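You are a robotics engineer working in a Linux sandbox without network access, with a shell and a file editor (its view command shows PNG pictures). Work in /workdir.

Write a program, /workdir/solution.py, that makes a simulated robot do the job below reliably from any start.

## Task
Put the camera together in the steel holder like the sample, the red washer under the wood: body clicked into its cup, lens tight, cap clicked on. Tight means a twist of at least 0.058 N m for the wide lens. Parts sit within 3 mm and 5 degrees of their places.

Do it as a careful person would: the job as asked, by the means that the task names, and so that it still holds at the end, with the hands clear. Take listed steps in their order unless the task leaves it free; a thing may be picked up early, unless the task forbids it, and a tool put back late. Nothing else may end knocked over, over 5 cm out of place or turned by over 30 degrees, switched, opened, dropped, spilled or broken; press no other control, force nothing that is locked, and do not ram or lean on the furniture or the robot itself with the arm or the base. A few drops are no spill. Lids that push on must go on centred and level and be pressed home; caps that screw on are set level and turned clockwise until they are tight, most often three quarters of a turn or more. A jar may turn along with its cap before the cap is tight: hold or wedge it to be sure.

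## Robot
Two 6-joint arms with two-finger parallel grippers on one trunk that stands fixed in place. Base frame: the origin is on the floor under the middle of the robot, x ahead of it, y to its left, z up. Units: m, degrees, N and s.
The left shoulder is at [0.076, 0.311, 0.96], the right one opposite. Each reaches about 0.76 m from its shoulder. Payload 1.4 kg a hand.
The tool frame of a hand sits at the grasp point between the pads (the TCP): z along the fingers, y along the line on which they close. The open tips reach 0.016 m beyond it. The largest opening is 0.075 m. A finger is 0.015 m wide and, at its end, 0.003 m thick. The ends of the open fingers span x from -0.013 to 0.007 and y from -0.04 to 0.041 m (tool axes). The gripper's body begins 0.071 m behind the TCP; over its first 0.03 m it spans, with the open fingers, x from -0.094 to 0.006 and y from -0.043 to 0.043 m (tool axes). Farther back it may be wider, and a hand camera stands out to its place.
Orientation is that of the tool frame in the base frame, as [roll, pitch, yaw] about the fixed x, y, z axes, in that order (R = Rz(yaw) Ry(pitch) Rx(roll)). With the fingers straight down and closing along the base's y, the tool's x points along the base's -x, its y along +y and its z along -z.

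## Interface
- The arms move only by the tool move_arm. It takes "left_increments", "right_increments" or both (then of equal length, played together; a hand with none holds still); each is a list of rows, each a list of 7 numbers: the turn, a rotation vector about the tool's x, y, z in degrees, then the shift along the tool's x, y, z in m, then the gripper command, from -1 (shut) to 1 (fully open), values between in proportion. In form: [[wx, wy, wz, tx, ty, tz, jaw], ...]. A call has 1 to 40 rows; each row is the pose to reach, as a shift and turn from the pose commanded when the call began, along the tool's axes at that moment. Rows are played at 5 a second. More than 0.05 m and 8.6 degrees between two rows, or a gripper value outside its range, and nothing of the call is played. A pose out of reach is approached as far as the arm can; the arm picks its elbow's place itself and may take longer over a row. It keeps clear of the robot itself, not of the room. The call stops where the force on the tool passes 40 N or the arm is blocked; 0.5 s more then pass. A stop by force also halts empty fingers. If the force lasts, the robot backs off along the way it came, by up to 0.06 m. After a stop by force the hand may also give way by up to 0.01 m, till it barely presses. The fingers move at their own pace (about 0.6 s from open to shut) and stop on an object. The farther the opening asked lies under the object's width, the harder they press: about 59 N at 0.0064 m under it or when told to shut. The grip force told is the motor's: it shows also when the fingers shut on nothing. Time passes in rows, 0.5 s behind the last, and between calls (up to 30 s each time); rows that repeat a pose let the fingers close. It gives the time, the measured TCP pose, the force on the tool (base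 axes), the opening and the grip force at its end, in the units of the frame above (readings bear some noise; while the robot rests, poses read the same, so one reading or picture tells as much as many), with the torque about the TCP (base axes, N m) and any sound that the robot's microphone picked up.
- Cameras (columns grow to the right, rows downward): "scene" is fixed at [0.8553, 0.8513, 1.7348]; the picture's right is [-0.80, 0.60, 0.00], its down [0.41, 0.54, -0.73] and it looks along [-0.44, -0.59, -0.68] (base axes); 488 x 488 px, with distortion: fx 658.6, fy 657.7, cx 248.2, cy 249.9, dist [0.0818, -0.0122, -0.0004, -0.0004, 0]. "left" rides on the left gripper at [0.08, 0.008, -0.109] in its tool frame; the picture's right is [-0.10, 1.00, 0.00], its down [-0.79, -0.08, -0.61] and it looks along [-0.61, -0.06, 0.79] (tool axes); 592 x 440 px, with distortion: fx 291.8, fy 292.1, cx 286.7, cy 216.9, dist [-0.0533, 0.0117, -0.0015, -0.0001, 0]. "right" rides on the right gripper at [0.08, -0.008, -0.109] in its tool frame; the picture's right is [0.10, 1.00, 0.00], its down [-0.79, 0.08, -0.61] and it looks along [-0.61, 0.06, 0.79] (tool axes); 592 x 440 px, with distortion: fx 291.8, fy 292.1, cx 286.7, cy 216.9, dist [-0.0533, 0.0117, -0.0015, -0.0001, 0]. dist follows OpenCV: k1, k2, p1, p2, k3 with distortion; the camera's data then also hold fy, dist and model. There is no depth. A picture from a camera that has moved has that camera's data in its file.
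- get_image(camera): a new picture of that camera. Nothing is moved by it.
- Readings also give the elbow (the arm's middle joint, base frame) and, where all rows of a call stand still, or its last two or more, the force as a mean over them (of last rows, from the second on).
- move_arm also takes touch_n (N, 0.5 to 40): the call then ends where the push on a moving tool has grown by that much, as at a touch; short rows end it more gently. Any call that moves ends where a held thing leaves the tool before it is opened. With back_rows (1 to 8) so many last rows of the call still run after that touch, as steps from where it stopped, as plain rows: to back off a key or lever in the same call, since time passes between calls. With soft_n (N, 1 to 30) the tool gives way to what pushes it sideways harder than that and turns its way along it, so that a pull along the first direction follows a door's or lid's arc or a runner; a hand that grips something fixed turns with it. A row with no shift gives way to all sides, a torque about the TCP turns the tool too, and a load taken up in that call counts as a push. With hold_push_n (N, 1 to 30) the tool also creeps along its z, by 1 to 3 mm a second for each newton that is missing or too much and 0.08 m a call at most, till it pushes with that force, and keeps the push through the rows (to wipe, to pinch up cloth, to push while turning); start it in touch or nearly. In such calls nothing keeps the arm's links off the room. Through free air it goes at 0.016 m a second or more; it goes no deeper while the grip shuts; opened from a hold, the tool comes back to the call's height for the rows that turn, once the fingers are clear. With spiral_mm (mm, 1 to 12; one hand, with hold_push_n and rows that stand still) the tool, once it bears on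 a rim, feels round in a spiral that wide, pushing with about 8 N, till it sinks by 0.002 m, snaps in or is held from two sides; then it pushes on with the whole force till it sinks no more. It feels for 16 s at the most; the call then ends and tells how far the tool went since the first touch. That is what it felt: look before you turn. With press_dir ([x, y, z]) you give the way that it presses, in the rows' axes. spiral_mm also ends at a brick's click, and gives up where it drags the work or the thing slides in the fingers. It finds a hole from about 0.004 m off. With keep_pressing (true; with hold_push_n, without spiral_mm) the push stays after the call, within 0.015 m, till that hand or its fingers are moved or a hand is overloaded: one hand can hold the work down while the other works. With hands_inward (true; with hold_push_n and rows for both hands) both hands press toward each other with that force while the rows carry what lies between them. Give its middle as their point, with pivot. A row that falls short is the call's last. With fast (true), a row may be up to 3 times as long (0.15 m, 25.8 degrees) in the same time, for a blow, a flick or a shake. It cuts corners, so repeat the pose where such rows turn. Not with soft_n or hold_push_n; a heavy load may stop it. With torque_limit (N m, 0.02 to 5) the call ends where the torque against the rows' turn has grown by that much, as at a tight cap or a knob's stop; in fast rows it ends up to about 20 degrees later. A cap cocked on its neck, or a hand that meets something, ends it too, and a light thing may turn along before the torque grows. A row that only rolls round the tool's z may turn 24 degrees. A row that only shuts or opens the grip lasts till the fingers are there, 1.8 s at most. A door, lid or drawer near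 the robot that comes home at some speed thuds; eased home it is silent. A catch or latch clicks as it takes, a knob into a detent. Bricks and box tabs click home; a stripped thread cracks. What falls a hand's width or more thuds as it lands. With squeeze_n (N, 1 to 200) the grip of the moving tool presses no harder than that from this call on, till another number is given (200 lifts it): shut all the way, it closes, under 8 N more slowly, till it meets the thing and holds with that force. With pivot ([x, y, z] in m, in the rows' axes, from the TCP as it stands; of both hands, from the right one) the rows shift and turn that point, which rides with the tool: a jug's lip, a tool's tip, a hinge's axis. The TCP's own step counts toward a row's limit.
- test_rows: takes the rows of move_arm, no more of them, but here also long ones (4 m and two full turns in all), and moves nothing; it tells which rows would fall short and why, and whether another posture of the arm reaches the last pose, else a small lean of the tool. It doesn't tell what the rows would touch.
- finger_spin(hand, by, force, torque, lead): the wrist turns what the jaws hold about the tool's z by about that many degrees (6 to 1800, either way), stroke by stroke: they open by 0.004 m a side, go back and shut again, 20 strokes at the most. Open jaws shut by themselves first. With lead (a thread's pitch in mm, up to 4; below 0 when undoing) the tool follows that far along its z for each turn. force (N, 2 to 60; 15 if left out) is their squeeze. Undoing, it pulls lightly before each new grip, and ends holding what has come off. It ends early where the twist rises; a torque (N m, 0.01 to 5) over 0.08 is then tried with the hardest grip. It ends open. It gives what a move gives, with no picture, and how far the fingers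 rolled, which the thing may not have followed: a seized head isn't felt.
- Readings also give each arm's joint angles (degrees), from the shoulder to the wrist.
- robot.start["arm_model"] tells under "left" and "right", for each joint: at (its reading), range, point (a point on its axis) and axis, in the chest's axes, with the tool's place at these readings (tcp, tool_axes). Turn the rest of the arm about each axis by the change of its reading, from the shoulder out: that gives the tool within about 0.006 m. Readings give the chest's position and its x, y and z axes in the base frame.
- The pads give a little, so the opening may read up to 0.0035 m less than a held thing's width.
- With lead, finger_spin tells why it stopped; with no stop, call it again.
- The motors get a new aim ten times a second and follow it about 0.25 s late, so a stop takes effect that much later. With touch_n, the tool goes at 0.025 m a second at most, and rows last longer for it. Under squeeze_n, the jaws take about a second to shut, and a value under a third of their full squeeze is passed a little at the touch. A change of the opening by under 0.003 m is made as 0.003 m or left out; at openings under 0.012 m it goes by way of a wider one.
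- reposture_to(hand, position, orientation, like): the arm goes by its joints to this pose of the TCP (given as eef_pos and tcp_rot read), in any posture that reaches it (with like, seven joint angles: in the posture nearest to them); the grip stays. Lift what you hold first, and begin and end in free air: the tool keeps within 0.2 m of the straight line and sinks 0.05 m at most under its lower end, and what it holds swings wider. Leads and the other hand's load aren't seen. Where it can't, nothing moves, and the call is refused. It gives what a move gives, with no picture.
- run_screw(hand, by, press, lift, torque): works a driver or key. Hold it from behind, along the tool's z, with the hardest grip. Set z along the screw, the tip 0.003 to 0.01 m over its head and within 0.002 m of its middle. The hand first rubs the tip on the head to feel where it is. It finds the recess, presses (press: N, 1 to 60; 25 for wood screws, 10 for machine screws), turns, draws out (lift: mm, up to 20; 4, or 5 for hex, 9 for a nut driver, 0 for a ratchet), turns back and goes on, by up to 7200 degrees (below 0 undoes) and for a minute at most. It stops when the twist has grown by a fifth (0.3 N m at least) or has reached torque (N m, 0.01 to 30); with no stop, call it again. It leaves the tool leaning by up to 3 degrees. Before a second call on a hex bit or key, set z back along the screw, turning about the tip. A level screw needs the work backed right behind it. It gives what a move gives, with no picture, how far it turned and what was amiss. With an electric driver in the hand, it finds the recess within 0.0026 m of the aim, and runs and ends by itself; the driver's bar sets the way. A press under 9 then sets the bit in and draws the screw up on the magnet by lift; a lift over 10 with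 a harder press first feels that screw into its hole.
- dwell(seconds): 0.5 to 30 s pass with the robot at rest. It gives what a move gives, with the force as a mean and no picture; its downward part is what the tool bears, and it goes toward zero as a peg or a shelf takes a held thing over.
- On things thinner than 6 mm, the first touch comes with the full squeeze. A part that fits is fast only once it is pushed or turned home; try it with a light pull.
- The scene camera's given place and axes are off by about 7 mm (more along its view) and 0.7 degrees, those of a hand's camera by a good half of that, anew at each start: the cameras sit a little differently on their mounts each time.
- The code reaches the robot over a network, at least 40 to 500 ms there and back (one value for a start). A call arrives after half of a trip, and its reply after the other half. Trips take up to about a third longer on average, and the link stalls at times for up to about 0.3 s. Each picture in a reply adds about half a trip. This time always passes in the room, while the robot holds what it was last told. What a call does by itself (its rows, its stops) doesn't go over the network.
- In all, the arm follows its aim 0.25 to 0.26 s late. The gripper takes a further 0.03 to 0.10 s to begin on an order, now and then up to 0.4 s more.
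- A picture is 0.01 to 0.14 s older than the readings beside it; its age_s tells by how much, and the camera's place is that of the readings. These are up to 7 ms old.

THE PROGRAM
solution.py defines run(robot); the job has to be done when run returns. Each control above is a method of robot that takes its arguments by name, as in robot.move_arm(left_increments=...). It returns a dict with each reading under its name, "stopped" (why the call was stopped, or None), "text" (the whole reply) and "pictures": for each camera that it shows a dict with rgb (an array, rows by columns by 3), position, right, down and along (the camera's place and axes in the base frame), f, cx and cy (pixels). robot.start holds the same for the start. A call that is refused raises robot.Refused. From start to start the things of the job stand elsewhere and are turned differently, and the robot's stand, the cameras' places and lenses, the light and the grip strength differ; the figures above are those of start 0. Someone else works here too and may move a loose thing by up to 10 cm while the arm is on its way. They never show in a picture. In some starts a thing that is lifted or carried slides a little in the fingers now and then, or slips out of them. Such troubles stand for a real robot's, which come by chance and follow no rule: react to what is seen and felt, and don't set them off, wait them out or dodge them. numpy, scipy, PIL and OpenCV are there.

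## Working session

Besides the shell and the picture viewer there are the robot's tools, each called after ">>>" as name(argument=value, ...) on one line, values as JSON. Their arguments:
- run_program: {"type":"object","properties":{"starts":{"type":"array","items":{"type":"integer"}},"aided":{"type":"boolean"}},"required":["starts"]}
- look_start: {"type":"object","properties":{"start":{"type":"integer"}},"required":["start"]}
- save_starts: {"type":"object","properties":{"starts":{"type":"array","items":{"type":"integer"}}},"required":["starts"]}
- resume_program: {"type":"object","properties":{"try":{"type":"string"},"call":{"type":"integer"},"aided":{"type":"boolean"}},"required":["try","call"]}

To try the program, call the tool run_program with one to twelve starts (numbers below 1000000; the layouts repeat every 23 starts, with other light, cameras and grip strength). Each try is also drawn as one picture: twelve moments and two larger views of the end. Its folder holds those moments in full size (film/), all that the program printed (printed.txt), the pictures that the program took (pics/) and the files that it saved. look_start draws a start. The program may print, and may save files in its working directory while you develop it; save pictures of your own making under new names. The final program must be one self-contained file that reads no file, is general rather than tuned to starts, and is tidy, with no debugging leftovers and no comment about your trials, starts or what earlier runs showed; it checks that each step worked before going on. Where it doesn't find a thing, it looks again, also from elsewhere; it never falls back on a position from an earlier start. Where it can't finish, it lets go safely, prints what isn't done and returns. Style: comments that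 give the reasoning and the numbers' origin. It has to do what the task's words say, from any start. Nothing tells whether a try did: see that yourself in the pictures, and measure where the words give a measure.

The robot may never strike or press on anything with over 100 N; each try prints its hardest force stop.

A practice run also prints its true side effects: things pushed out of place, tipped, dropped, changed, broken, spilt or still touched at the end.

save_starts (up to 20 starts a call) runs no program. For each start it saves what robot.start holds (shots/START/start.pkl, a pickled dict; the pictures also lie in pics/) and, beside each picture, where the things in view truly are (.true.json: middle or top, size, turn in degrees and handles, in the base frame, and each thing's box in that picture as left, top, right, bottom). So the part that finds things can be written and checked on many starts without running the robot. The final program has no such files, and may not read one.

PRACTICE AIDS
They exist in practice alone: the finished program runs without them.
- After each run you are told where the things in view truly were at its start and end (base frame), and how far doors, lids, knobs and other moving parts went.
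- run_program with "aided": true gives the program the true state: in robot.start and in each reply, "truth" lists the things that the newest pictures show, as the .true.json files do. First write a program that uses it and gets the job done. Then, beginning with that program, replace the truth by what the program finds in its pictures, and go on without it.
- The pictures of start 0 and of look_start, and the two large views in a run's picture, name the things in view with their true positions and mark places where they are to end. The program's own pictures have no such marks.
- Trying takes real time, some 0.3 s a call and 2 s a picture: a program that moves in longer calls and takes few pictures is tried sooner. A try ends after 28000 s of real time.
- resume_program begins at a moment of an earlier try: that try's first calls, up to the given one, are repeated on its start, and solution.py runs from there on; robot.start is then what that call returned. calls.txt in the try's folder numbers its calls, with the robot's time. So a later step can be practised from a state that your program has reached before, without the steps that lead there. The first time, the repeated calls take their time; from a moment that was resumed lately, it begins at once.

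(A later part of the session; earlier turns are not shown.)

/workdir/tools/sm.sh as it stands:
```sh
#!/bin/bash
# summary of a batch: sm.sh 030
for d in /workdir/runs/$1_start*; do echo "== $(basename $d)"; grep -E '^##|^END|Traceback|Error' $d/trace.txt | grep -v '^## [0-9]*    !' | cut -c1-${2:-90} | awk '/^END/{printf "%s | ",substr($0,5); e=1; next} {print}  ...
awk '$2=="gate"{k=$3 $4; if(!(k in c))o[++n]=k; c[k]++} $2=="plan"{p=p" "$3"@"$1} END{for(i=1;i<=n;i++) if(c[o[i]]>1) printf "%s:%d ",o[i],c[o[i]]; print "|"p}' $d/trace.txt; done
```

>>> run_program(starts=[162,145,160,170], aided=true)

```text
start 162: the program ran to its end; ended at 1301 s after 476 calls; force stops 0; side effects: none; picture: runs/050_start162/film.png
truly, at the start (base frame, m): grooved cup middle [0.431, 0.081, 0.776], turned 41.0 degrees; red washer middle [0.49, 0.165, 0.767], turned -90.0 degrees; door piece middle [0.43, -0.274, 0.775], turned -112.0 degrees; brass plate middle [0.585, 0.17, 0.767], turned -90.0 degrees; camera body middle [0.43, 0.141, 0.772], turned -60.0 degrees; wide lens middle [0.545, 0.085, 0.766], turned 13.0 degrees; lens cap middle [0.416, -0.021, 0.763], turned 6.0 degrees; white kit board middle [0.545, -0.04, 0.766], turned -90.0 degrees; camera sample middle [0.593, -0.23, 0.788], turned -90.0 degrees; camera holder middle [0.605, -0.04, 0.795], turned -90.0 degrees
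truly, at the end (base frame, m): grooved cup middle [0.605, -0.041, 0.788], turned -46.0 degrees; door piece middle [0.605, -0.041, 0.833], turned 89.0 degrees; brass plate middle [0.606, -0.041, 0.852], turned -112.0 degrees; wide lens middle [0.605, -0.041, 0.862], turned -18.0 degrees; lens cap middle [0.605, -0.041, 0.87], turned -42.0 degrees; camera sample middle [0.593, -0.23, 0.788], turned -90.0 degrees
truly, parts that move: left mouse button turns from 0 (shut) to 2 (open) degrees: -0 at the start, -0 to -0 on the way, -0 at the end; right mouse button turns from 0 (shut) to 2 (open) degrees: -0 at the start, -0 to -0 on the way, -0 at the end; left arrow key slides from 0 (shut) to 2 (open) mm: -0 at the start, -0 to -0 on the way, -0 at the end; right control key slides from 0 (shut) to 2 (open) mm: -0 at the start, -0 to -0 on the way, -0 at the end; right alt key slides from 0 (shut) to 2 (open) mm: -0 at the start, -0 to -0 on the way, -0 at the end; right arrow key slides from 0 (shut) to 2 (open) mm: -0 at the start, -0 to -0 on the way, -0 at the end; scroll wheel turns from 0 (shut) to 360 (open) degrees: -0 at the start, -0 to -0 on the way, -0 at the end; camera antenna turns from 0 (shut) to 90 (open) degrees: 1.3 at the start, 1.3 to 1.3 on the way, 1.3 at the end
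done 7 calls 476 lost 0

start 145: the program ran to its end; ended at 1315 s after 490 calls; force stops 0; side effects: none; picture: runs/050_start145/film.png
truly, at the start (base frame, m): grooved cup middle [0.413, 0.171, 0.776], turned -163.0 degrees; red washer middle [0.44, 0.115, 0.767], turned -90.0 degrees; door piece middle [0.36, 0.066, 0.774], turned -82.0 degrees; brass plate middle [0.535, 0.12, 0.767], turned -90.0 degrees; camera body middle [0.494, 0.048, 0.772], turned -70.0 degrees; wide lens middle [0.426, -0.335, 0.766], turned 141.0 degrees; lens cap middle [0.363, -0.028, 0.762], turned 11.0 degrees; white kit board middle [0.495, -0.09, 0.766], turned -90.0 degrees; camera holder middle [0.555, -0.09, 0.795], turned -90.0 degrees; camera sample middle [0.543, -0.28, 0.788], turned -90.0 degrees
truly, at the end (base frame, m): grooved cup middle [0.555, -0.091, 0.788], turned 150.0 degrees; door piece middle [0.555, -0.091, 0.833], turned -92.0 degrees; brass plate middle [0.556, -0.09, 0.852], turned -144.0 degrees; wide lens middle [0.555, -0.091, 0.862], turned 166.0 degrees; lens cap middle [0.555, -0.091, 0.868], turned 95.0 degrees; camera sample middle [0.543, -0.28, 0.788], turned -90.0 degrees
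truly, parts that move: left mouse button turns from 0 (shut) to 2 (open) degrees: -0 at the start, -0 to -0 on the way, -0 at the end; right mouse button turns from 0 (shut) to 2 (open) degrees: -0 at the start, -0 to -0 on the way, -0 at the end; camera antenna turns from 0 (shut) to 90 (open) degrees: 1.3 at the start, 1.3 to 1.3 on the way, 1.3 at the end; right arrow key slides from 0 (shut) to 2 (open) mm: -0 at the start, -0 to -0 on the way, -0 at the end; space key slides from 0 (shut) to 2 (open) mm: -0 at the start, -0 to -0 on the way, -0 at the end; scroll wheel turns from 0 (shut) to 360 (open) degrees: -0 at the start, -0 to -0 on the way, -0 at the end; down arrow key slides from 0 (shut) to 2 (open) mm: -0 at the start, -0 to -0 on the way, -0 at the end; right control key slides from 0 (shut) to 2 (open) mm: -0 at the start, -0 to -0 on the way, -0 at the end
done 7 calls 490 lost 1

start 160: the program ran to its end; ended at 1413 s after 488 calls; force stops 0; side effects: none; picture: runs/050_start160/film.png
truly, at the start (base frame, m): grooved cup middle [0.491, 0.387, 0.765], turned -174.0 degrees; red washer middle [0.49, 0.265, 0.767], turned -90.0 degrees; door piece middle [0.436, -0.163, 0.775], turned 112.0 degrees; brass plate middle [0.585, 0.27, 0.767], turned -90.0 degrees; camera body middle [0.63, 0.183, 0.772], turned 152.0 degrees; wide lens middle [0.446, 0.148, 0.766], turned -140.0 degrees; lens cap middle [0.444, -0.018, 0.764], turned 123.0 degrees; white kit board middle [0.545, 0.06, 0.766], turned -90.0 degrees; camera sample middle [0.593, -0.13, 0.788], turned -90.0 degrees; camera holder middle [0.605, 0.06, 0.795], turned -90.0 degrees
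truly, at the end (base frame, m): door piece middle [0.605, 0.06, 0.833], turned -92.0 degrees; brass plate middle [0.605, 0.06, 0.852], turned -103.0 degrees; wide lens middle [0.605, 0.06, 0.862], turned 99.0 degrees; lens cap middle [0.605, 0.06, 0.868], turned 152.0 degrees
truly, parts that move: left mouse button turns from 0 (shut) to 2 (open) degrees: -0 at the start, -0 to -0 on the way, -0 at the end; right mouse button turns from 0 (shut) to 2 (open) degrees: -0 at the start, -0 to -0 on the way, -0 at the end; camera antenna turns from 0 (shut) to 90 (open) degrees: 1.3 at the start, 1.3 to 1.3 on the way, 1.3 at the end; down arrow key slides from 0 (shut) to 2 (open) mm: -0 at the start, -0 to -0 on the way, -0 at the end; left arrow key slides from 0 (shut) to 2 (open) mm: -0 at the start, -0 to -0 on the way, -0 at the end; right control key slides from 0 (shut) to 2 (open) mm: -0 at the start, -0 to -0 on the way, -0 at the end; focus ring turns from 0 (shut) to 120 (open) degrees: 60 at the start, 60 to 60 on the way, 60 at the end; power bank button slides from 0 (shut) to 2 (open) mm: -0 at the start, -0 to -0 on the way, -0 at the end
done 7 calls 488 lost 1

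start 170: the program ran to its end; ended at 1400 s after 524 calls; force stops 0; side effects: none; picture: runs/050_start170/film.png
truly, at the start (base frame, m): grooved cup middle [0.693, 0.3, 0.776], turned 75.0 degrees; red washer middle [0.54, 0.315, 0.767], turned -90.0 degrees; door piece middle [0.495, -0.08, 0.775], turned -139.0 degrees; brass plate middle [0.635, 0.32, 0.767], turned -90.0 degrees; camera body middle [0.487, 0.159, 0.772], turned 128.0 degrees; wide lens middle [0.46, 0.37, 0.763], turned 11.0 degrees; lens cap middle [0.497, 0.083, 0.764], turned 7.0 degrees
truly, at the end (base frame, m): grooved cup middle [0.655, 0.109, 0.788], turned 53.0 degrees; door piece middle [0.655, 0.109, 0.833], turned -92.0 degrees; brass plate middle [0.655, 0.11, 0.852], turned -73.0 degrees; wide lens middle [0.655, 0.109, 0.862], turned -125.0 degrees; lens cap middle [0.655, 0.109, 0.87], turned -7.0 degrees
truly, parts that move: left mouse button turns from 0 (shut) to 2 (open) degrees: -0 at the start, -0 to -0 on the way, -0 at the end; right mouse button turns from 0 (shut) to 2 (open) degrees: -0 at the start, -0 to -0 on the way, -0 at the end; left arrow key slides from 0 (shut) to 2 (open) mm: -0 at the start, -0 to -0 on the way, -0 at the end; right arrow key slides from 0 (shut) to 2 (open) mm: -0 at the start, -0 to -0 on the way, -0 at the end; right control key slides from 0 (shut) to 2 (open) mm: -0 at the start, -0 to -0 on the way, -0 at the end; right alt key slides from 0 (shut) to 2 (open) mm: -0 at the start, -0 to -0 on the way, -0 at the end; camera antenna turns from 0 (shut) to 90 (open) degrees: 1.3 at the start, 1.3 to 1.3 on the way, 1.3 at the end; focus ring turns from 0 (shut) to 120 (open) degrees: 60 at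 the start, 60 to 60 on the way, 60 at the end
done 7 calls 524 lost 3
```

```bash
cd /workdir; tools/sm.sh 050 | uniq -f2 -c | cut -c5-260; grep -E 'turned|gate body' runs/050_*/trace.txt | cut -c1-160
```

```text
  1 == 050_start145
  1 ## 110 body: the body has slid in the fingers
  1 cup 0.0 -1.0 12.0 t0 y150 | body 0.0 -1.0 25.6 t0 y86 | washer 0.0 0.0 53.0 t0 y-131 | wood 0.0 -1.0 57.5 t0 y-2 | plate 1.0 0.0 92.0 t0 y-144 | lens 0.0 -1.0 95.7 t0 y166 | cap 0.0 -1.0 104.0 t0 y95 | 
  1 cup24.3:2 body29.7:2 wood74:2 cap113:2 | cup@13 body@95 body@112 washer@156 wood@196 plate@270 lens@296 cap@421
  1 == 050_start160
  1 ## 252 wood: the wood has slid in the fingers
  1 cup 0.0 0.0 12.0 t0 y97 | body 0.0 0.0 25.6 t0 y87 | washer 1.0 0.0 53.0 t0 y-46 | wood 0.0 0.0 57.5 t0 y-2 | plate 0.0 0.0 92.0 t0 y-103 | lens 0.0 0.0 95.7 t0 y99 | cap 0.0 0.0 104.0 t0 y152 | 
  1 cup53:2 lens104:2 | cup@13 cup@34 body@110 body@130 washer@181 wood@221 wood@242 wood@254 plate@287 lens@316 cap@445
  1 == 050_start162
  1 cup 0.0 -1.0 12.0 t0 y-46 | body 0.0 -1.0 25.6 t0 y86 | washer 0.0 0.0 53.0 t0 y-100 | wood 0.0 -1.0 57.5 t0 y179 | plate 1.0 -1.0 92.0 t0 y-112 | lens 0.0 -1.0 95.7 t0 y-18 | cap 0.0 -1.0 106.0 t0 y-42 | 
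  1 body53:2 body29.7:2 | cup@15 body@96 washer@158 wood@205 wood@225 plate@269 lens@298 cap@421
  1 == 050_start170
  1 ## 200 wood: stopped in row 14 (right hand): the held thing left the tool; the commanded p
  1 ## 248 wood: the wood has slid in the fingers
  1 ## 294 plate: stopped in row 10 (left hand): the held thing left the tool; the commanded p
  1 cup 0.0 -1.0 12.0 t0 y53 | body 0.0 -1.0 25.6 t0 y86 | washer 0.0 -1.0 53.0 t0 y-162 | wood 0.0 -1.0 57.5 t0 y-2 | plate 0.0 0.0 92.0 t0 y-73 | lens 0.0 -1.0 95.7 t0 y-125 | cap 0.0 -1.0 106.0 t0 y-7 | 
  1 cup24.3:2 washer87.5:2 lens104:2 | cup@13 body@89 washer@142 wood@190 wood@206 wood@224 wood@252 plate@283 plate@300 lens@328 lens@359 cap@481
runs/050_start145/trace.txt:125 gate body 53 47.1 T: -1.7 -0.1 47.6 t1 y96 E: -1.6 1.0 47.1 t1 y90
runs/050_start145/trace.txt:132 gate body 47.5 43.7 T: -1.7 -0.1 43.6 t1 y95 E: -0.9 1.2 43.7 t1 y90
runs/050_start145/trace.txt:143 gate body 29.7 27.8 T: -0.7 -0.1 27.6 t1 y95 E: -0.6 0.5 27.8 t1 y90
runs/050_start145/trace.txt:147 gate body 29.7 27.7 T: 0.0 -1.0 27.6 t0 y95 E: -0.7 -0.6 27.7 t1 y90
runs/050_start160/trace.txt:155 gate body 53 49.4 T: -0.7 1.0 49.6 t1 y90 E: -0.8 1.9 49.4 t1 y90
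runs/050_start160/trace.txt:165 gate body 47.5 43.3 T: -0.7 0.0 43.6 t1 y90 E: -1.1 0.4 43.3 t1 y90
runs/050_start160/trace.txt:174 gate body 29.7 26.5 T: 0.0 0.0 26.6 t0 y90 E: -0.5 0.5 26.5 t0 y90
runs/050_start162/trace.txt:120 gate body 53 51.3 T: -2.7 0.0 50.6 t1 y89 E: -1.8 0.9 51.3 t1 y90
runs/050_start162/trace.txt:124 gate body 53 49.4 T: -2.7 -4.0 49.6 t1 y89 E: -1.8 -2.9 49.4 t1 y90
runs/050_start162/trace.txt:132 gate body 47.5 43.9 T: -1.7 -1.0 43.6 t1 y90 E: -1.9 0.1 43.9 t2 y91
runs/050_start162/trace.txt:147 gate body 29.7 28.2 T: -1.0 0.0 27.6 t0 y89 E: -1.3 0.3 28.2 t0 y90
runs/050_start162/trace.txt:151 gate body 29.7 26.6 T: 0.0 -1.0 26.6 t0 y89 E: -0.4 -0.6 26.6 t0 y90
runs/050_start170/trace.txt:113 gate body 53 48.4 T: -0.7 -1.0 48.6 t1 y92 E: -1.4 0.0 48.4 t1 y90
runs/050_start170/trace.txt:119 gate body 47.5 43.0 T: -0.7 -0.0 43.6 t1 y92 E: -1.4 0.6 43.0 t1 y90
runs/050_start170/trace.txt:134 gate body 29.7 26.9 T: -0.7 -0.0 26.6 t1 y91 E: -0.9 0.6 26.9 t1 y90
```

```bash
cd /workdir; cat src/a_geom.py src/b_kit.py
```

```text
import contextlib
import copy
import itertools
from types import SimpleNamespace

import cv2
import numpy as np
from scipy.spatial import cKDTree
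from scipy.spatial.transform import Rotation

MM = 0.001
DEG = np.pi / 180
UP = np.array([0.0, 0.0, 1.0])


# ---------------------------------------------------------------- poses
# A pose is a 4 x 4 matrix. A twist is a shift and a rotation vector (base axes) about a pose's own origin.

def turn(vector):
    """Rotation matrix of a rotation vector in radians."""
    return cv2.Rodrigues(np.asarray(vector, float))[0]


def turn_of(matrix):
    return Rotation.from_matrix(matrix).as_rotvec()


def about_z(degrees):
    return turn([0, 0, degrees * DEG])


def about_y(degrees):
    return turn([0, degrees * DEG, 0])


def pose(place=(0, 0, 0), axes=np.eye(3)):
    """One pose, or an array of them."""
    out = np.zeros(np.broadcast_shapes(np.shape(place)[:-1], np.shape(axes)[:-2]) + (4, 4))
    out[..., :3, :3], out[..., :3, 3], out[..., 3, 3] = axes, place, 1
    return out


def inverse(a):
    return pose(-a[:3, :3].T @ a[:3, 3], a[:3, :3].T)


def carry(a, points):
    return np.asarray(points, float) @ a[:3, :3].T + a[:3, 3]


def shifted(a, by):
    return pose(a[..., :3, 3] + by, a[..., :3, :3])


def twisted(a, twist):
    return pose(a[:3, 3] + twist[:3], turn(twist[3:]) @ a[:3, :3])


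def twist_between(a, b):
    return np.r_[b[:3, 3] - a[:3, 3], turn_of(b[:3, :3] @ a[:3, :3].T)]


def unit(v):
    v = np.asarray(v, float)
    return v / np.maximum(np.linalg.norm(v, axis=-1, keepdims=True), 1e-12)


def cross_matrix(v):
    return np.array([[0, -v[2], v[1]], [v[2], 0, -v[0]], [-v[1], v[0], 0]])


def heading(v):
    return np.arctan2(v[1], v[0]) / DEG


def wrapped(degrees, period=360):
    return (degrees + period / 2) % period - period / 2


def angle_between(a, b):
    return np.arccos(np.clip(unit(a) @ unit(b), -1, 1)) / DEG


# ---------------------------------------------------------------- shapes

class Solid:
    """A box or a cylinder along z, perhaps with flats and a bore. Sizes are given in mm."""

    def __init__(self, paint, z0, z1, r=0, hx=0, hy=0, bore=0, at=(0, 0), frame=np.eye(4), traced=True):
        self.paint, self.traced = paint, traced
        self.r, self.bore = r * MM, bore * MM
        self.low = np.array([-(hx or r), -(hy or r), z0]) * MM
        self.high = np.array([hx or r, hy or r, z1]) * MM
        self.frame = frame @ pose([at[0] * MM, at[1] * MM, 0])
        self.corners = np.array(list(itertools.product(*zip(self.low, self.high))))
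        self.hull = self.edges(np.zeros(3), self.r / 3)[0] if r else self.corners

    def hit(self, eye, rays):
        """How far each ray (own frame) goes before it enters the solid; inf where it misses."""
        with np.errstate(divide="ignore", invalid="ignore"):
            a, b = (self.low - eye) / rays, (self.high - eye) / rays
            near, far = np.minimum(a, b).max(1), np.maximum(a, b).min(1)
            square = rays[:, 0] ** 2 + rays[:, 1] ** 2
            middle = -(rays[:, :2] @ eye[:2]) / square
            miss = eye[:2] @ eye[:2] - middle ** 2 * square
            if self.r:
                half = np.sqrt((self.r ** 2 - miss) / square)
                near, far = np.maximum(near, middle - half), np.minimum(far, middle + half)
            if self.bore:
                half = np.sqrt((self.bore ** 2 - miss) / square)
                near = np.where(np.abs(near - middle) < half, middle + half, near)
            return np.where((near < far) & (near > 0), near, np.inf)

    def distance(self, points):
        """Distance of points (own frame) from the solid, with its bore taken as filled."""
        out = np.maximum(self.low - points, points - self.high)
        if self.r:
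            out[:, 0] = np.maximum(np.hypot(points[:, 0], points[:, 1]) - self.r, out[:, 1])
            out[:, 1] = -1
        return np.linalg.norm(np.maximum(out, 0), axis=1) + np.minimum(out.max(1), 0)

    def edges(self, eye, spacing):
        """Points and tangents on the edges and on the outline as seen from eye (own frame)."""
        points, tangents = [], []

        def line(a, b):
            a, b = np.array(a), np.array(b)
            count = int(np.clip(np.linalg.norm(b - a) / spacing, 1, 110))
            points.append(a + np.outer((np.arange(count) + 0.5) / count, b - a))
            tangents.append(np.tile(unit(b - a), (count, 1)))

        def circle(radius, z):
            count = int(np.clip(2 * np.pi * radius / spacing, 8, 90))
            angle = np.arange(count) * 2 * np.pi / count
            cos, sin = np.cos(angle), np.sin(angle)
            flat = np.abs(radius * sin) > self.high[1]
            points.append(np.c_[radius * cos, np.clip(radius * sin, self.low[1], self.high[1]), np.full(count, z)])
            tangents.append(unit(np.c_[-sin, np.where(flat, 0, cos), np.zeros(count)]))

        (x0, y0, z0), (x1, y1, z1) = self.low, self.high
        if self.r:
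            circle(self.r, z0)
            circle(self.r, z1)
            away = np.hypot(eye[0], eye[1])
            if away > self.r:
                for side in (-1, 1):
                    angle = np.arctan2(eye[1], eye[0]) + side * np.arccos(self.r / away)
                    x, y = self.r * np.cos(angle), self.r * np.sin(angle)
                    if abs(y) <= y1:
                        line((x, y, z0), (x, y, z1))
        else:
            ring = [(x0, y0), (x1, y0), (x1, y1), (x0, y1)]
            for a, b in zip(ring, ring[1:] + ring[:1]):
                line((*a, z0), (*b, z0))
                line((*a, z1), (*b, z1))
                line((*a, z0), (*a, z1))
        if self.bore:
            circle(self.bore, z0)
            circle(self.bore, z1)
        return np.vstack(points), np.vstack(tangents)


# Typical colours (red, green, blue) of the materials. Only the sense of their differences is used.
PAINTS = {"dark": (50, 50, 53), "black": (10, 10, 10), "steel": (140, 140, 145), "white": (170, 170, 175),
          "table": (170, 125, 90), "wood": (115, 68, 45), "pale": (150, 115, 70), "blue": (45, 75, 155),
          "red": (150, 28, 28), "brass": (185, 135, 40)}
PAINT_INDEX = {name: i for i, name in enumerate(PAINTS)}
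# Rows: brightness, red against blue, green against both.
OPPONENT = np.array([[1 / 3, 1 / 3, 1 / 3], [1, 0, -1], [-0.5, 1, -0.5]])


def edge_filters():
    """For each pair of paints the mix of channels that rises from the first to the second, and whether its
    sign can be trusted: between like materials only the light decides which side is brighter."""
    colours = np.array(list(PAINTS.values()), float) @ OPPONENT.T
    count = len(colours)
    mix, signed = np.zeros((count, count, 3)), np.zeros((count, count), bool)
    for i in range(count):
        for j in range(count):
            step = colours[j] - colours[i]
            dim = min(colours[i, 0], colours[j, 0]) < 80
            step[0] *= (1.0 if abs(step[0]) > 35 else 0.0) if dim else 0.0
            signed[i, j] = np.linalg.norm(step) > 30
            mix[i, j] = unit(step * [1.5, 1, 1]) if signed[i, j] else (1, 0, 0)
    return mix, signed


EDGE_MIX, EDGE_SIGNED = edge_filters()


class Picture:
    """A picture with its lens. The camera's frame is x right, y down, z along the view."""

    def __init__(self, data):
        self.rgb = np.asarray(data["rgb"])
        self.height, self.width = self.rgb.shape[:2]
        self.focal = np.array([data["f"], data.get("fy", data["f"])], float)
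        self.centre = np.array([data["cx"], data["cy"]], float)
        self.dist = np.array(data.get("dist", np.zeros(5)), float)
        axes = np.array([data["right"], data["down"], data["along"]], float).T
        self.read = pose(data["position"], Rotation.from_matrix(axes).as_matrix())
        self.channels = cv2.GaussianBlur((self.rgb @ OPPONENT.T).astype(np.float32), (0, 0), 0.7)
        self.hidden, self.shares = np.zeros((self.height, self.width), np.uint8), None

    def project(self, local):
        """Pixels of points in the camera's frame."""
        k1, k2, p1, p2, k3 = self.dist
        x, y = np.clip(local[:, :2] / np.maximum(local[:, 2:], 1e-3), -3, 3).T
        r2 = x * x + y * y
        gain = 1 + r2 * (k1 + r2 * (k2 + r2 * k3))
        return np.c_[x * gain + 2 * p1 * x * y + p2 * (r2 + 2 * x * x),
                     y * gain + 2 * p2 * x * y + p1 * (r2 + 2 * y * y)] * self.focal + self.centre

    def rays(self, pixels):
        lens = np.array([[self.focal[0], 0, self.centre[0]], [0, self.focal[1], self.centre[1]], [0, 0, 1]])
        flat = cv2.undistortPoints(np.asarray(pixels, float).reshape(-1, 1, 2), lens, self.dist)[:, 0]
        return unit(np.c_[flat, np.ones(len(flat))])

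    def shows(self, local, margin=3):
        """Which points (camera frame) fall into the picture and beside the gripper."""
        pixels = self.project(local)
        inside = ((local[:, 2] > 0.02) & (np.abs(local[:, :2]).max(1) < 1.5 * local[:, 2]) & (pixels >= margin).all(1)
                  & (pixels < [self.width - 1 - margin, self.height - 1 - margin]).all(1))
        u, v = np.round(pixels[inside]).astype(int).T
        inside[inside] = self.hidden[v, u] == 0
        return inside

    def sample(self, pixels, image=None):
        pixels = np.asarray(pixels, np.float32)
        return cv2.remap(self.channels if image is None else image, pixels[..., 0], pixels[..., 1],
                         cv2.INTER_LINEAR, borderMode=cv2.BORDER_REPLICATE)


def cast(scene, eye, rays):
    """Distance and index of the first solid on each ray. scene lists (name, solid, the solid's pose)."""
    depth, index = np.full(len(rays), np.inf), np.full(len(rays), -1)
    for i, (_, solid, frame) in enumerate(scene):
        towards = carry(frame, (solid.low + solid.high) / 2) - eye
        reach = np.linalg.norm(solid.high - solid.low) / 2
        near = np.flatnonzero(towards @ towards - (rays @ towards) ** 2 < reach ** 2)
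        if len(near):
            far = solid.hit((eye - frame[:3, 3]) @ frame[:3, :3], rays[near] @ frame[:3, :3])
            first = far < depth[near]
            depth[near[first]], index[near[first]] = far[first], i
    return depth, index


class Outline:
    """The visible edge points of some things in one picture, with the colour step expected at each."""

    def __init__(self, picture, camera, scene, names, spacing=3.5):
        eye, back = camera[:3, 3], inverse(camera)
        points, tangents, source = [np.zeros((0, 3))], [np.zeros((0, 3))], [np.zeros(0, int)]
        for i, (name, solid, frame) in enumerate(scene):
            if name in names and solid.traced:
                away = np.linalg.norm(frame[:3, 3] - eye)
                p, t = solid.edges(carry(inverse(frame), eye), spacing * away / picture.focal[0])
                points.append(carry(frame, p))
                tangents.append(t @ frame[:3, :3].T)
                source.append(np.full(len(p), i))
        points, tangents, source = np.vstack(points), np.vstack(tangents), np.concatenate(source)
        keep = picture.shows(carry(back, points))
        points, tangents, source = points[keep], tangents[keep], source[keep]
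        away = np.linalg.norm(points - eye, axis=1)
        rays = unit(points - eye)
        across = np.cross(rays, tangents)
        # Rays 1.5 px to either side tell the two materials, and whether something in front comes too near.
        aside = unit(across) * 1.5 / picture.focal[0]
        depth, index = cast(scene, eye, unit(np.vstack([rays, rays - aside, rays + aside])))
        depth, index = depth.reshape(3, -1), index.reshape(3, -1)
        keep = ((depth[0] > away - 0.7 * MM) & (np.linalg.norm(across, axis=1) > 0.25)
                & ((depth[1:] > away - 8 * MM) | (index[1:] == source)).all(0) & (index[1:] == source).any(0))
        # Edges that fall together in the picture count once, or a fit would gain by tipping a ring edge-on.
        shown = np.flatnonzero(keep)
        for i, j in shown[cKDTree(picture.project(carry(back, points[shown]))).query_pairs(0.55 * spacing, output_type="ndarray")]:
            keep[j] &= not keep[i]
        paints = np.array([PAINT_INDEX[solid.paint] for _, solid, _ in scene] + [PAINT_INDEX["table"]])
        first, second = paints[index[1:, keep]]
        self.points, self.source = points[keep], source[keep]
        self.owner = np.array([scene[i][0] for i in self.source], str)
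        self.mix, self.signed = EDGE_MIX[first, second], EDGE_SIGNED[first, second]
        self.pixels = picture.project(carry(back, self.points))
        along = unit(picture.project(carry(back, self.points + 1e-4 * tangents[keep])) - self.pixels)
        normals = np.c_[-along[:, 1], along[:, 0]]
        beside = picture.project(carry(back, self.points + 0.1 * aside[keep])) - self.pixels
        self.normals = normals * np.sign((normals * beside).sum(1))[:, None]

    def thinned(self, count):
        out = copy.copy(self)
        out.kept = np.unique(np.linspace(0, len(self.pixels) - 1, count).astype(int))
        out.pixels, out.normals, out.mix, out.signed = (a[out.kept] for a in (self.pixels, self.normals, self.mix, self.signed))
        return out

    def steps(self, picture, pixels, half=1.0):
        """Strength (grey levels a pixel) of the expected step at pixels[point, trial]."""
        offset = half * self.normals[:, None]
        rise = ((picture.sample(pixels + offset) - picture.sample(pixels - offset)) * self.mix[:, None]).sum(2)
        return np.where(self.signed[:, None], rise, np.abs(rise)) / (2 * half)

    def search(self, picture, reach):
        """Each point's three strongest steps within reach px along its normal: offsets and weights."""
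        offsets = np.arange(-reach - 1, reach + 1.01, 0.5)
        strength = self.steps(picture, self.pixels[:, None] + offsets[:, None] * self.normals[:, None])
        before, here, after = strength[:, :-2], strength[:, 1:-1], strength[:, 2:]
        peak = np.where((here > before) & (here >= after), here, 0)
        best = np.argsort(-peak, axis=1)[:, :3]
        before, here, after, peak = (np.take_along_axis(a, best, 1) for a in (before, here, after, peak))
        fine = np.clip((after - before) / (2 * np.maximum(2 * here - before - after, 1e-6)), -0.5, 0.5)
        # Grain makes steps of about one grey level a pixel; from six on a step is surely an edge.
        weight = np.clip((peak - 1.2) / 5, 0, 1) * (peak / np.maximum(peak.max(1, keepdims=True), 1e-6)).clip(0) ** 0.5
        return offsets[best + 1] + 0.5 * fine, weight


# ---------------------------------------------------------------- the hand as its camera sees it
# A finger's outline in tool axes (mm; y counts outward from the pad), triangulated from pictures at several
# openings: the pad's slanting far edge up to the tip, and the back of the straight near edge.
FINGER_FAR = np.array([(-42.2, 2.0, -26.4), (-31.9, 1.1, -14.9), (-24.1, 0.45, -6.6), (-16.6, 0.1, 2.2),
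                       (-10.65, 0.05, 9.15), (-6.9, 0.05, 13.0), (-5.1, 0, 14.9), (-1.0, 0, 15.6), (3.5, 0, 15.6)])
FINGER_NEAR = np.array([(6.25, 3.2, 10.95), (6.2, 4.95, 2.45), (6.25, 6.8, -7.85), (6.5, 8.0, -13.45),
                        (6.5, 10.1, -18.65), (6.4, 14.5, -29.65), (6.45, 19.4, -41.15), (6.3, 22.2, -47.75)])
FINGER_ROOT = np.array([(6.5, 26, -53), (6.5, 26, -64), (6.5, 0, -64), (-61, 3, -48), (-61, 26, -53), (6.2, 0, 15.7)])


def both_fingers(points, width):
    return [points * MM * [1, side, 1] + [0, side * width / 2, 0] for side in (-1, 1)]


def gripper_mask(picture, tool, width, own):
    """The pixels that a gripper covers, with a rim of 3 px (2 px if it is the other hand's, and far). tool is its pose in the camera's frame."""
    half = max(0.046, width / 2 + 0.027)
    body = np.array(list(itertools.product((-0.094, 0.009), np.linspace(-half, half, 5), (-0.053, -0.12 if own else -0.2))))
    stalk = np.array(list(itertools.product((0, 0.1), (-0.025, 0.025), (-0.09, -0.135))))
    mask = np.zeros_like(picture.hidden)
    for points in both_fingers(np.vstack([FINGER_FAR, FINGER_NEAR, FINGER_ROOT]), width) + [body] + [stalk] * (not own):
        local = carry(tool, points)
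        if own or local[:, 2].min() > 0.02:
            cv2.fillConvexPoly(mask, cv2.convexHull(np.round(picture.project(local)).astype(np.int32)), 1)
    return cv2.dilate(mask, np.ones((7, 7) if own else (5, 5), np.uint8))


class FingerOutline(Outline):
    """The outlines of a hand's two fingers, which are darker than nearly all that lies behind them."""

    def __init__(self, picture, camera, side, tool, width):
        points, ahead, inner = [], [], []
        for line in (FINGER_FAR, FINGER_NEAR):
            run = np.r_[0, np.cumsum(np.linalg.norm(np.diff(line, axis=0), axis=1))]
            steps = np.arange(0, run[-1] - 0.2, 1.0)
            here, later = (np.stack([np.interp(steps + d, run, c) for c in line.T], 1) for d in (0, 0.1))
            points += both_fingers(here, width)
            ahead += both_fingers(later, width)
            inner += both_fingers(np.tile([0, 5, -20.0], (len(here), 1)), width)
        self.points = carry(tool, np.vstack(points))
        self.owner = np.full(len(self.points), side)
        self.pixels, later, inner = (picture.project(carry(inverse(camera) @ tool, np.vstack(p)))
                                     for p in (points, ahead, inner))
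        along = unit(later - self.pixels)
        normals = np.c_[-along[:, 1], along[:, 0]]
        self.normals = normals * np.sign((normals * (self.pixels - inner)).sum(1))[:, None]
        self.mix, self.signed = np.tile(unit([3, 1, 0]), (len(along), 1)), np.ones(len(along), bool)


def pixel_rates(picture, camera, points):
    """How fast each point's pixel moves as the point moves: [point, pixel axis, base axis] in px/m."""
    local = carry(inverse(camera), points)
    here = picture.project(local)
    return np.stack([picture.project(local + step * 1e-5) - here for step in camera[:3, :3]], 2) / 1e-5


def likely_twists(picture, outline, rates, spread, count):
    """Draws twists from their prior (covariance spread) and keeps the few distinct ones that lay most of the
    outline on steps of the expected colour. rates turns a twist into pixel shifts. Also gives the px searched by."""
    size = np.sqrt(np.einsum("nim,mk,nik->n", rates, spread, rates).mean())
    if size < 2:
        return np.zeros((1, len(spread))), 2.0
    stride = np.clip(size / 4, 2, 6)
    some = outline.thinned(250)
    rates = rates[some.kept]
    root, random = np.linalg.cholesky(spread), np.random.default_rng(0)
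    draws = 1.2 * random.standard_normal((1500, len(spread)))
    for scatter in (1.0 * stride / size, 0.6 * stride / size, 0):
        shifts = np.einsum("nim,km->nki", rates, draws @ root.T, optimize=True)
        strength = some.steps(picture, some.pixels[:, None] + shifts, stride) * stride
        score = np.clip((strength - 2) / 10, 0, 1).mean(0) - 0.002 * (draws ** 2).sum(1)
        best = []
        while len(best) < (8 if scatter else count) and score.max() > -np.inf:
            best.append(np.argmax(score))
            score[np.sqrt(((shifts - shifts[:, best[-1:]]) ** 2).sum(2).mean(0)) < 1.5 * stride] = -np.inf
        draws = draws[best]
        if scatter:
            draws = np.vstack([draws, np.repeat(draws, 80, 0) + scatter * random.standard_normal((80 * len(draws), len(spread)))])
    return draws @ root.T, stride


def matched(offsets, weights, moved, sigma):
    """Soft choice among each point's steps, given how far the fit has moved the point: target and trust."""
    near = weights * np.exp(-0.5 * ((offsets - moved[:, None]) / sigma) ** 2)
    total = near.sum(1)
    return (near * offsets).sum(1) / np.maximum(total, 1e-9), total / (total + 0.15) * np.minimum(weights.max(1), 1)


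# ---------------------------------------------------------------- the kit
# Sizes (mm) were measured by fitting these shapes to close pictures. A part's origin is the middle of its
# lower face as it sits in the finished camera; the board's and the holder's lie in the board's top face.

TABLE_HEIGHT = 0.750
BOARD_HEIGHT = 0.758

SHAPES = {
    "cup": [Solid("dark", 0.1, 35.65, r=15.4), Solid("black", 35.55, 35.75, r=10.9), Solid("black", 0, 0.2, r=6.5)],
    "body": [Solid("dark", 0, 23, r=9.9), Solid("dark", 23, 27.9, r=17.25, hy=15.4),
             Solid("dark", 27.9, 62.4, r=11), Solid("black", 62.4, 78, r=8.2)],
    "washer": [Solid("red", 0, 4, r=19, bore=11.7)],
    "wood": [Solid("wood", 0, 35, hx=25, hy=55, bore=12.2)],
    "plate": [Solid("brass", 0, 4, r=23, bore=9)],
    "lens": [Solid("dark", 0, 12.2, r=14.8), Solid("steel", 12.2, 14, r=14.6, traced=False),
             Solid("dark", 14, 14.2, r=13)],
    "cap": [Solid("blue", 0, 11.6, r=17.3)],
}
# The parts in the order of assembly, each with the height of its origin in the holder (from the sample).
SEATS = {"cup": 12, "body": 25, "washer": 53, "wood": 57, "plate": 92, "lens": 96, "cap": 105}
# What each part is centred by.
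BEARERS = {"cup": "holder", "body": "cup", "washer": "body", "wood": "body", "plate": "body", "lens": "body", "cap": "lens"}
# The two rings are kept on short posts on the board, 7 mm up.
POSTS = {"washer": (-55, 205), "plate": (40, 210)}
POST_HEIGHT = 7

CUP_RINGS = np.array([7, 15, 23])
# Points along each part's edges.
HULLS = {name: np.vstack([solid.edges(np.zeros(3), 10 * MM)[0] for solid in SHAPES[name]]) for name in SEATS}


def seat(name):
    """A part's pose in the holder. The flats of the body's flange face the two uprights."""
    return pose([0, 0, SEATS.get(name, 0) * MM], about_z(90 if name == "body" else 0))


def resting_poses(name):
    """The ways a part can lie still on a level face at the origin, each with a cost for being unsteady."""
    def all_round(height, tilt, along, cost):
        return [(pose([0, 0, height * MM], about_z(towards) @ spins(0, tilt)) @ pose([0, 0, -along * MM]), cost)
                for towards in range(0, 360, 15)]

    if name == "body":
        # It lies on a flat of its flange and on the end of its thread, 7 degrees from level.
        return all_round(15.4, 97.4, 27.9, 0)
    if name == "wood":
        return all_round(0, 0, 0, 0) + all_round(55, 90, 17.5, 3) + all_round(55, -90, 17.5, 3)
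    return [(np.eye(4), 0)] + (all_round(15.4, 90, 18, 2) if name == "cup" else [])


def sample_shape():
    """The finished camera, lying on its own base with its wood (middle 74.5 mm up the stack) on edge."""
    lying = pose(np.array([12.2, -6.5, 34.7]) * MM, turn([90 * DEG, 0, 0]) @ about_z(90)) @ pose([0, 0, -74.5 * MM])
    solids = [Solid("pale", 0, 9.4, hx=70, hy=70)]
    for name in SEATS:
        for solid in map(copy.copy, SHAPES[name]):
            solid.frame, solid.traced = lying @ seat(name) @ solid.frame, name == "wood"
            solids.append(solid)
    return solids


SHAPES["sample"] = sample_shape()
SHAPES["holder"] = ([Solid("steel", 0, 12, hx=42, hy=60), Solid("steel", 12, 24.3, hx=25, hy=25),
                     Solid("black", 24.2, 24.35, r=16)]
                    + [Solid("steel", 24.3, 52.7, hx=3.9, hy=9.9, at=(x, 0)) for x in (-20.15, 20.15)]
                    + [Solid("steel", 12, 72, r=3.55, at=(30, y)) for y in (-45, 45)])
SHAPES["board"] = [Solid("white", -8, 0, hx=125, hy=300), Solid("steel", 0, 24, r=16, bore=11.2, at=(40, 115)),
                   Solid("steel", 0, 10.9, r=11, at=POSTS["washer"], traced=False),
                   Solid("steel", 0, 10.9, r=8.3, at=POSTS["plate"], traced=False)]
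# Where the holder and the sample belong on the board; the pictures correct it.
FIXTURES = {"holder": (60, 0), "sample": (48, -190)}
```

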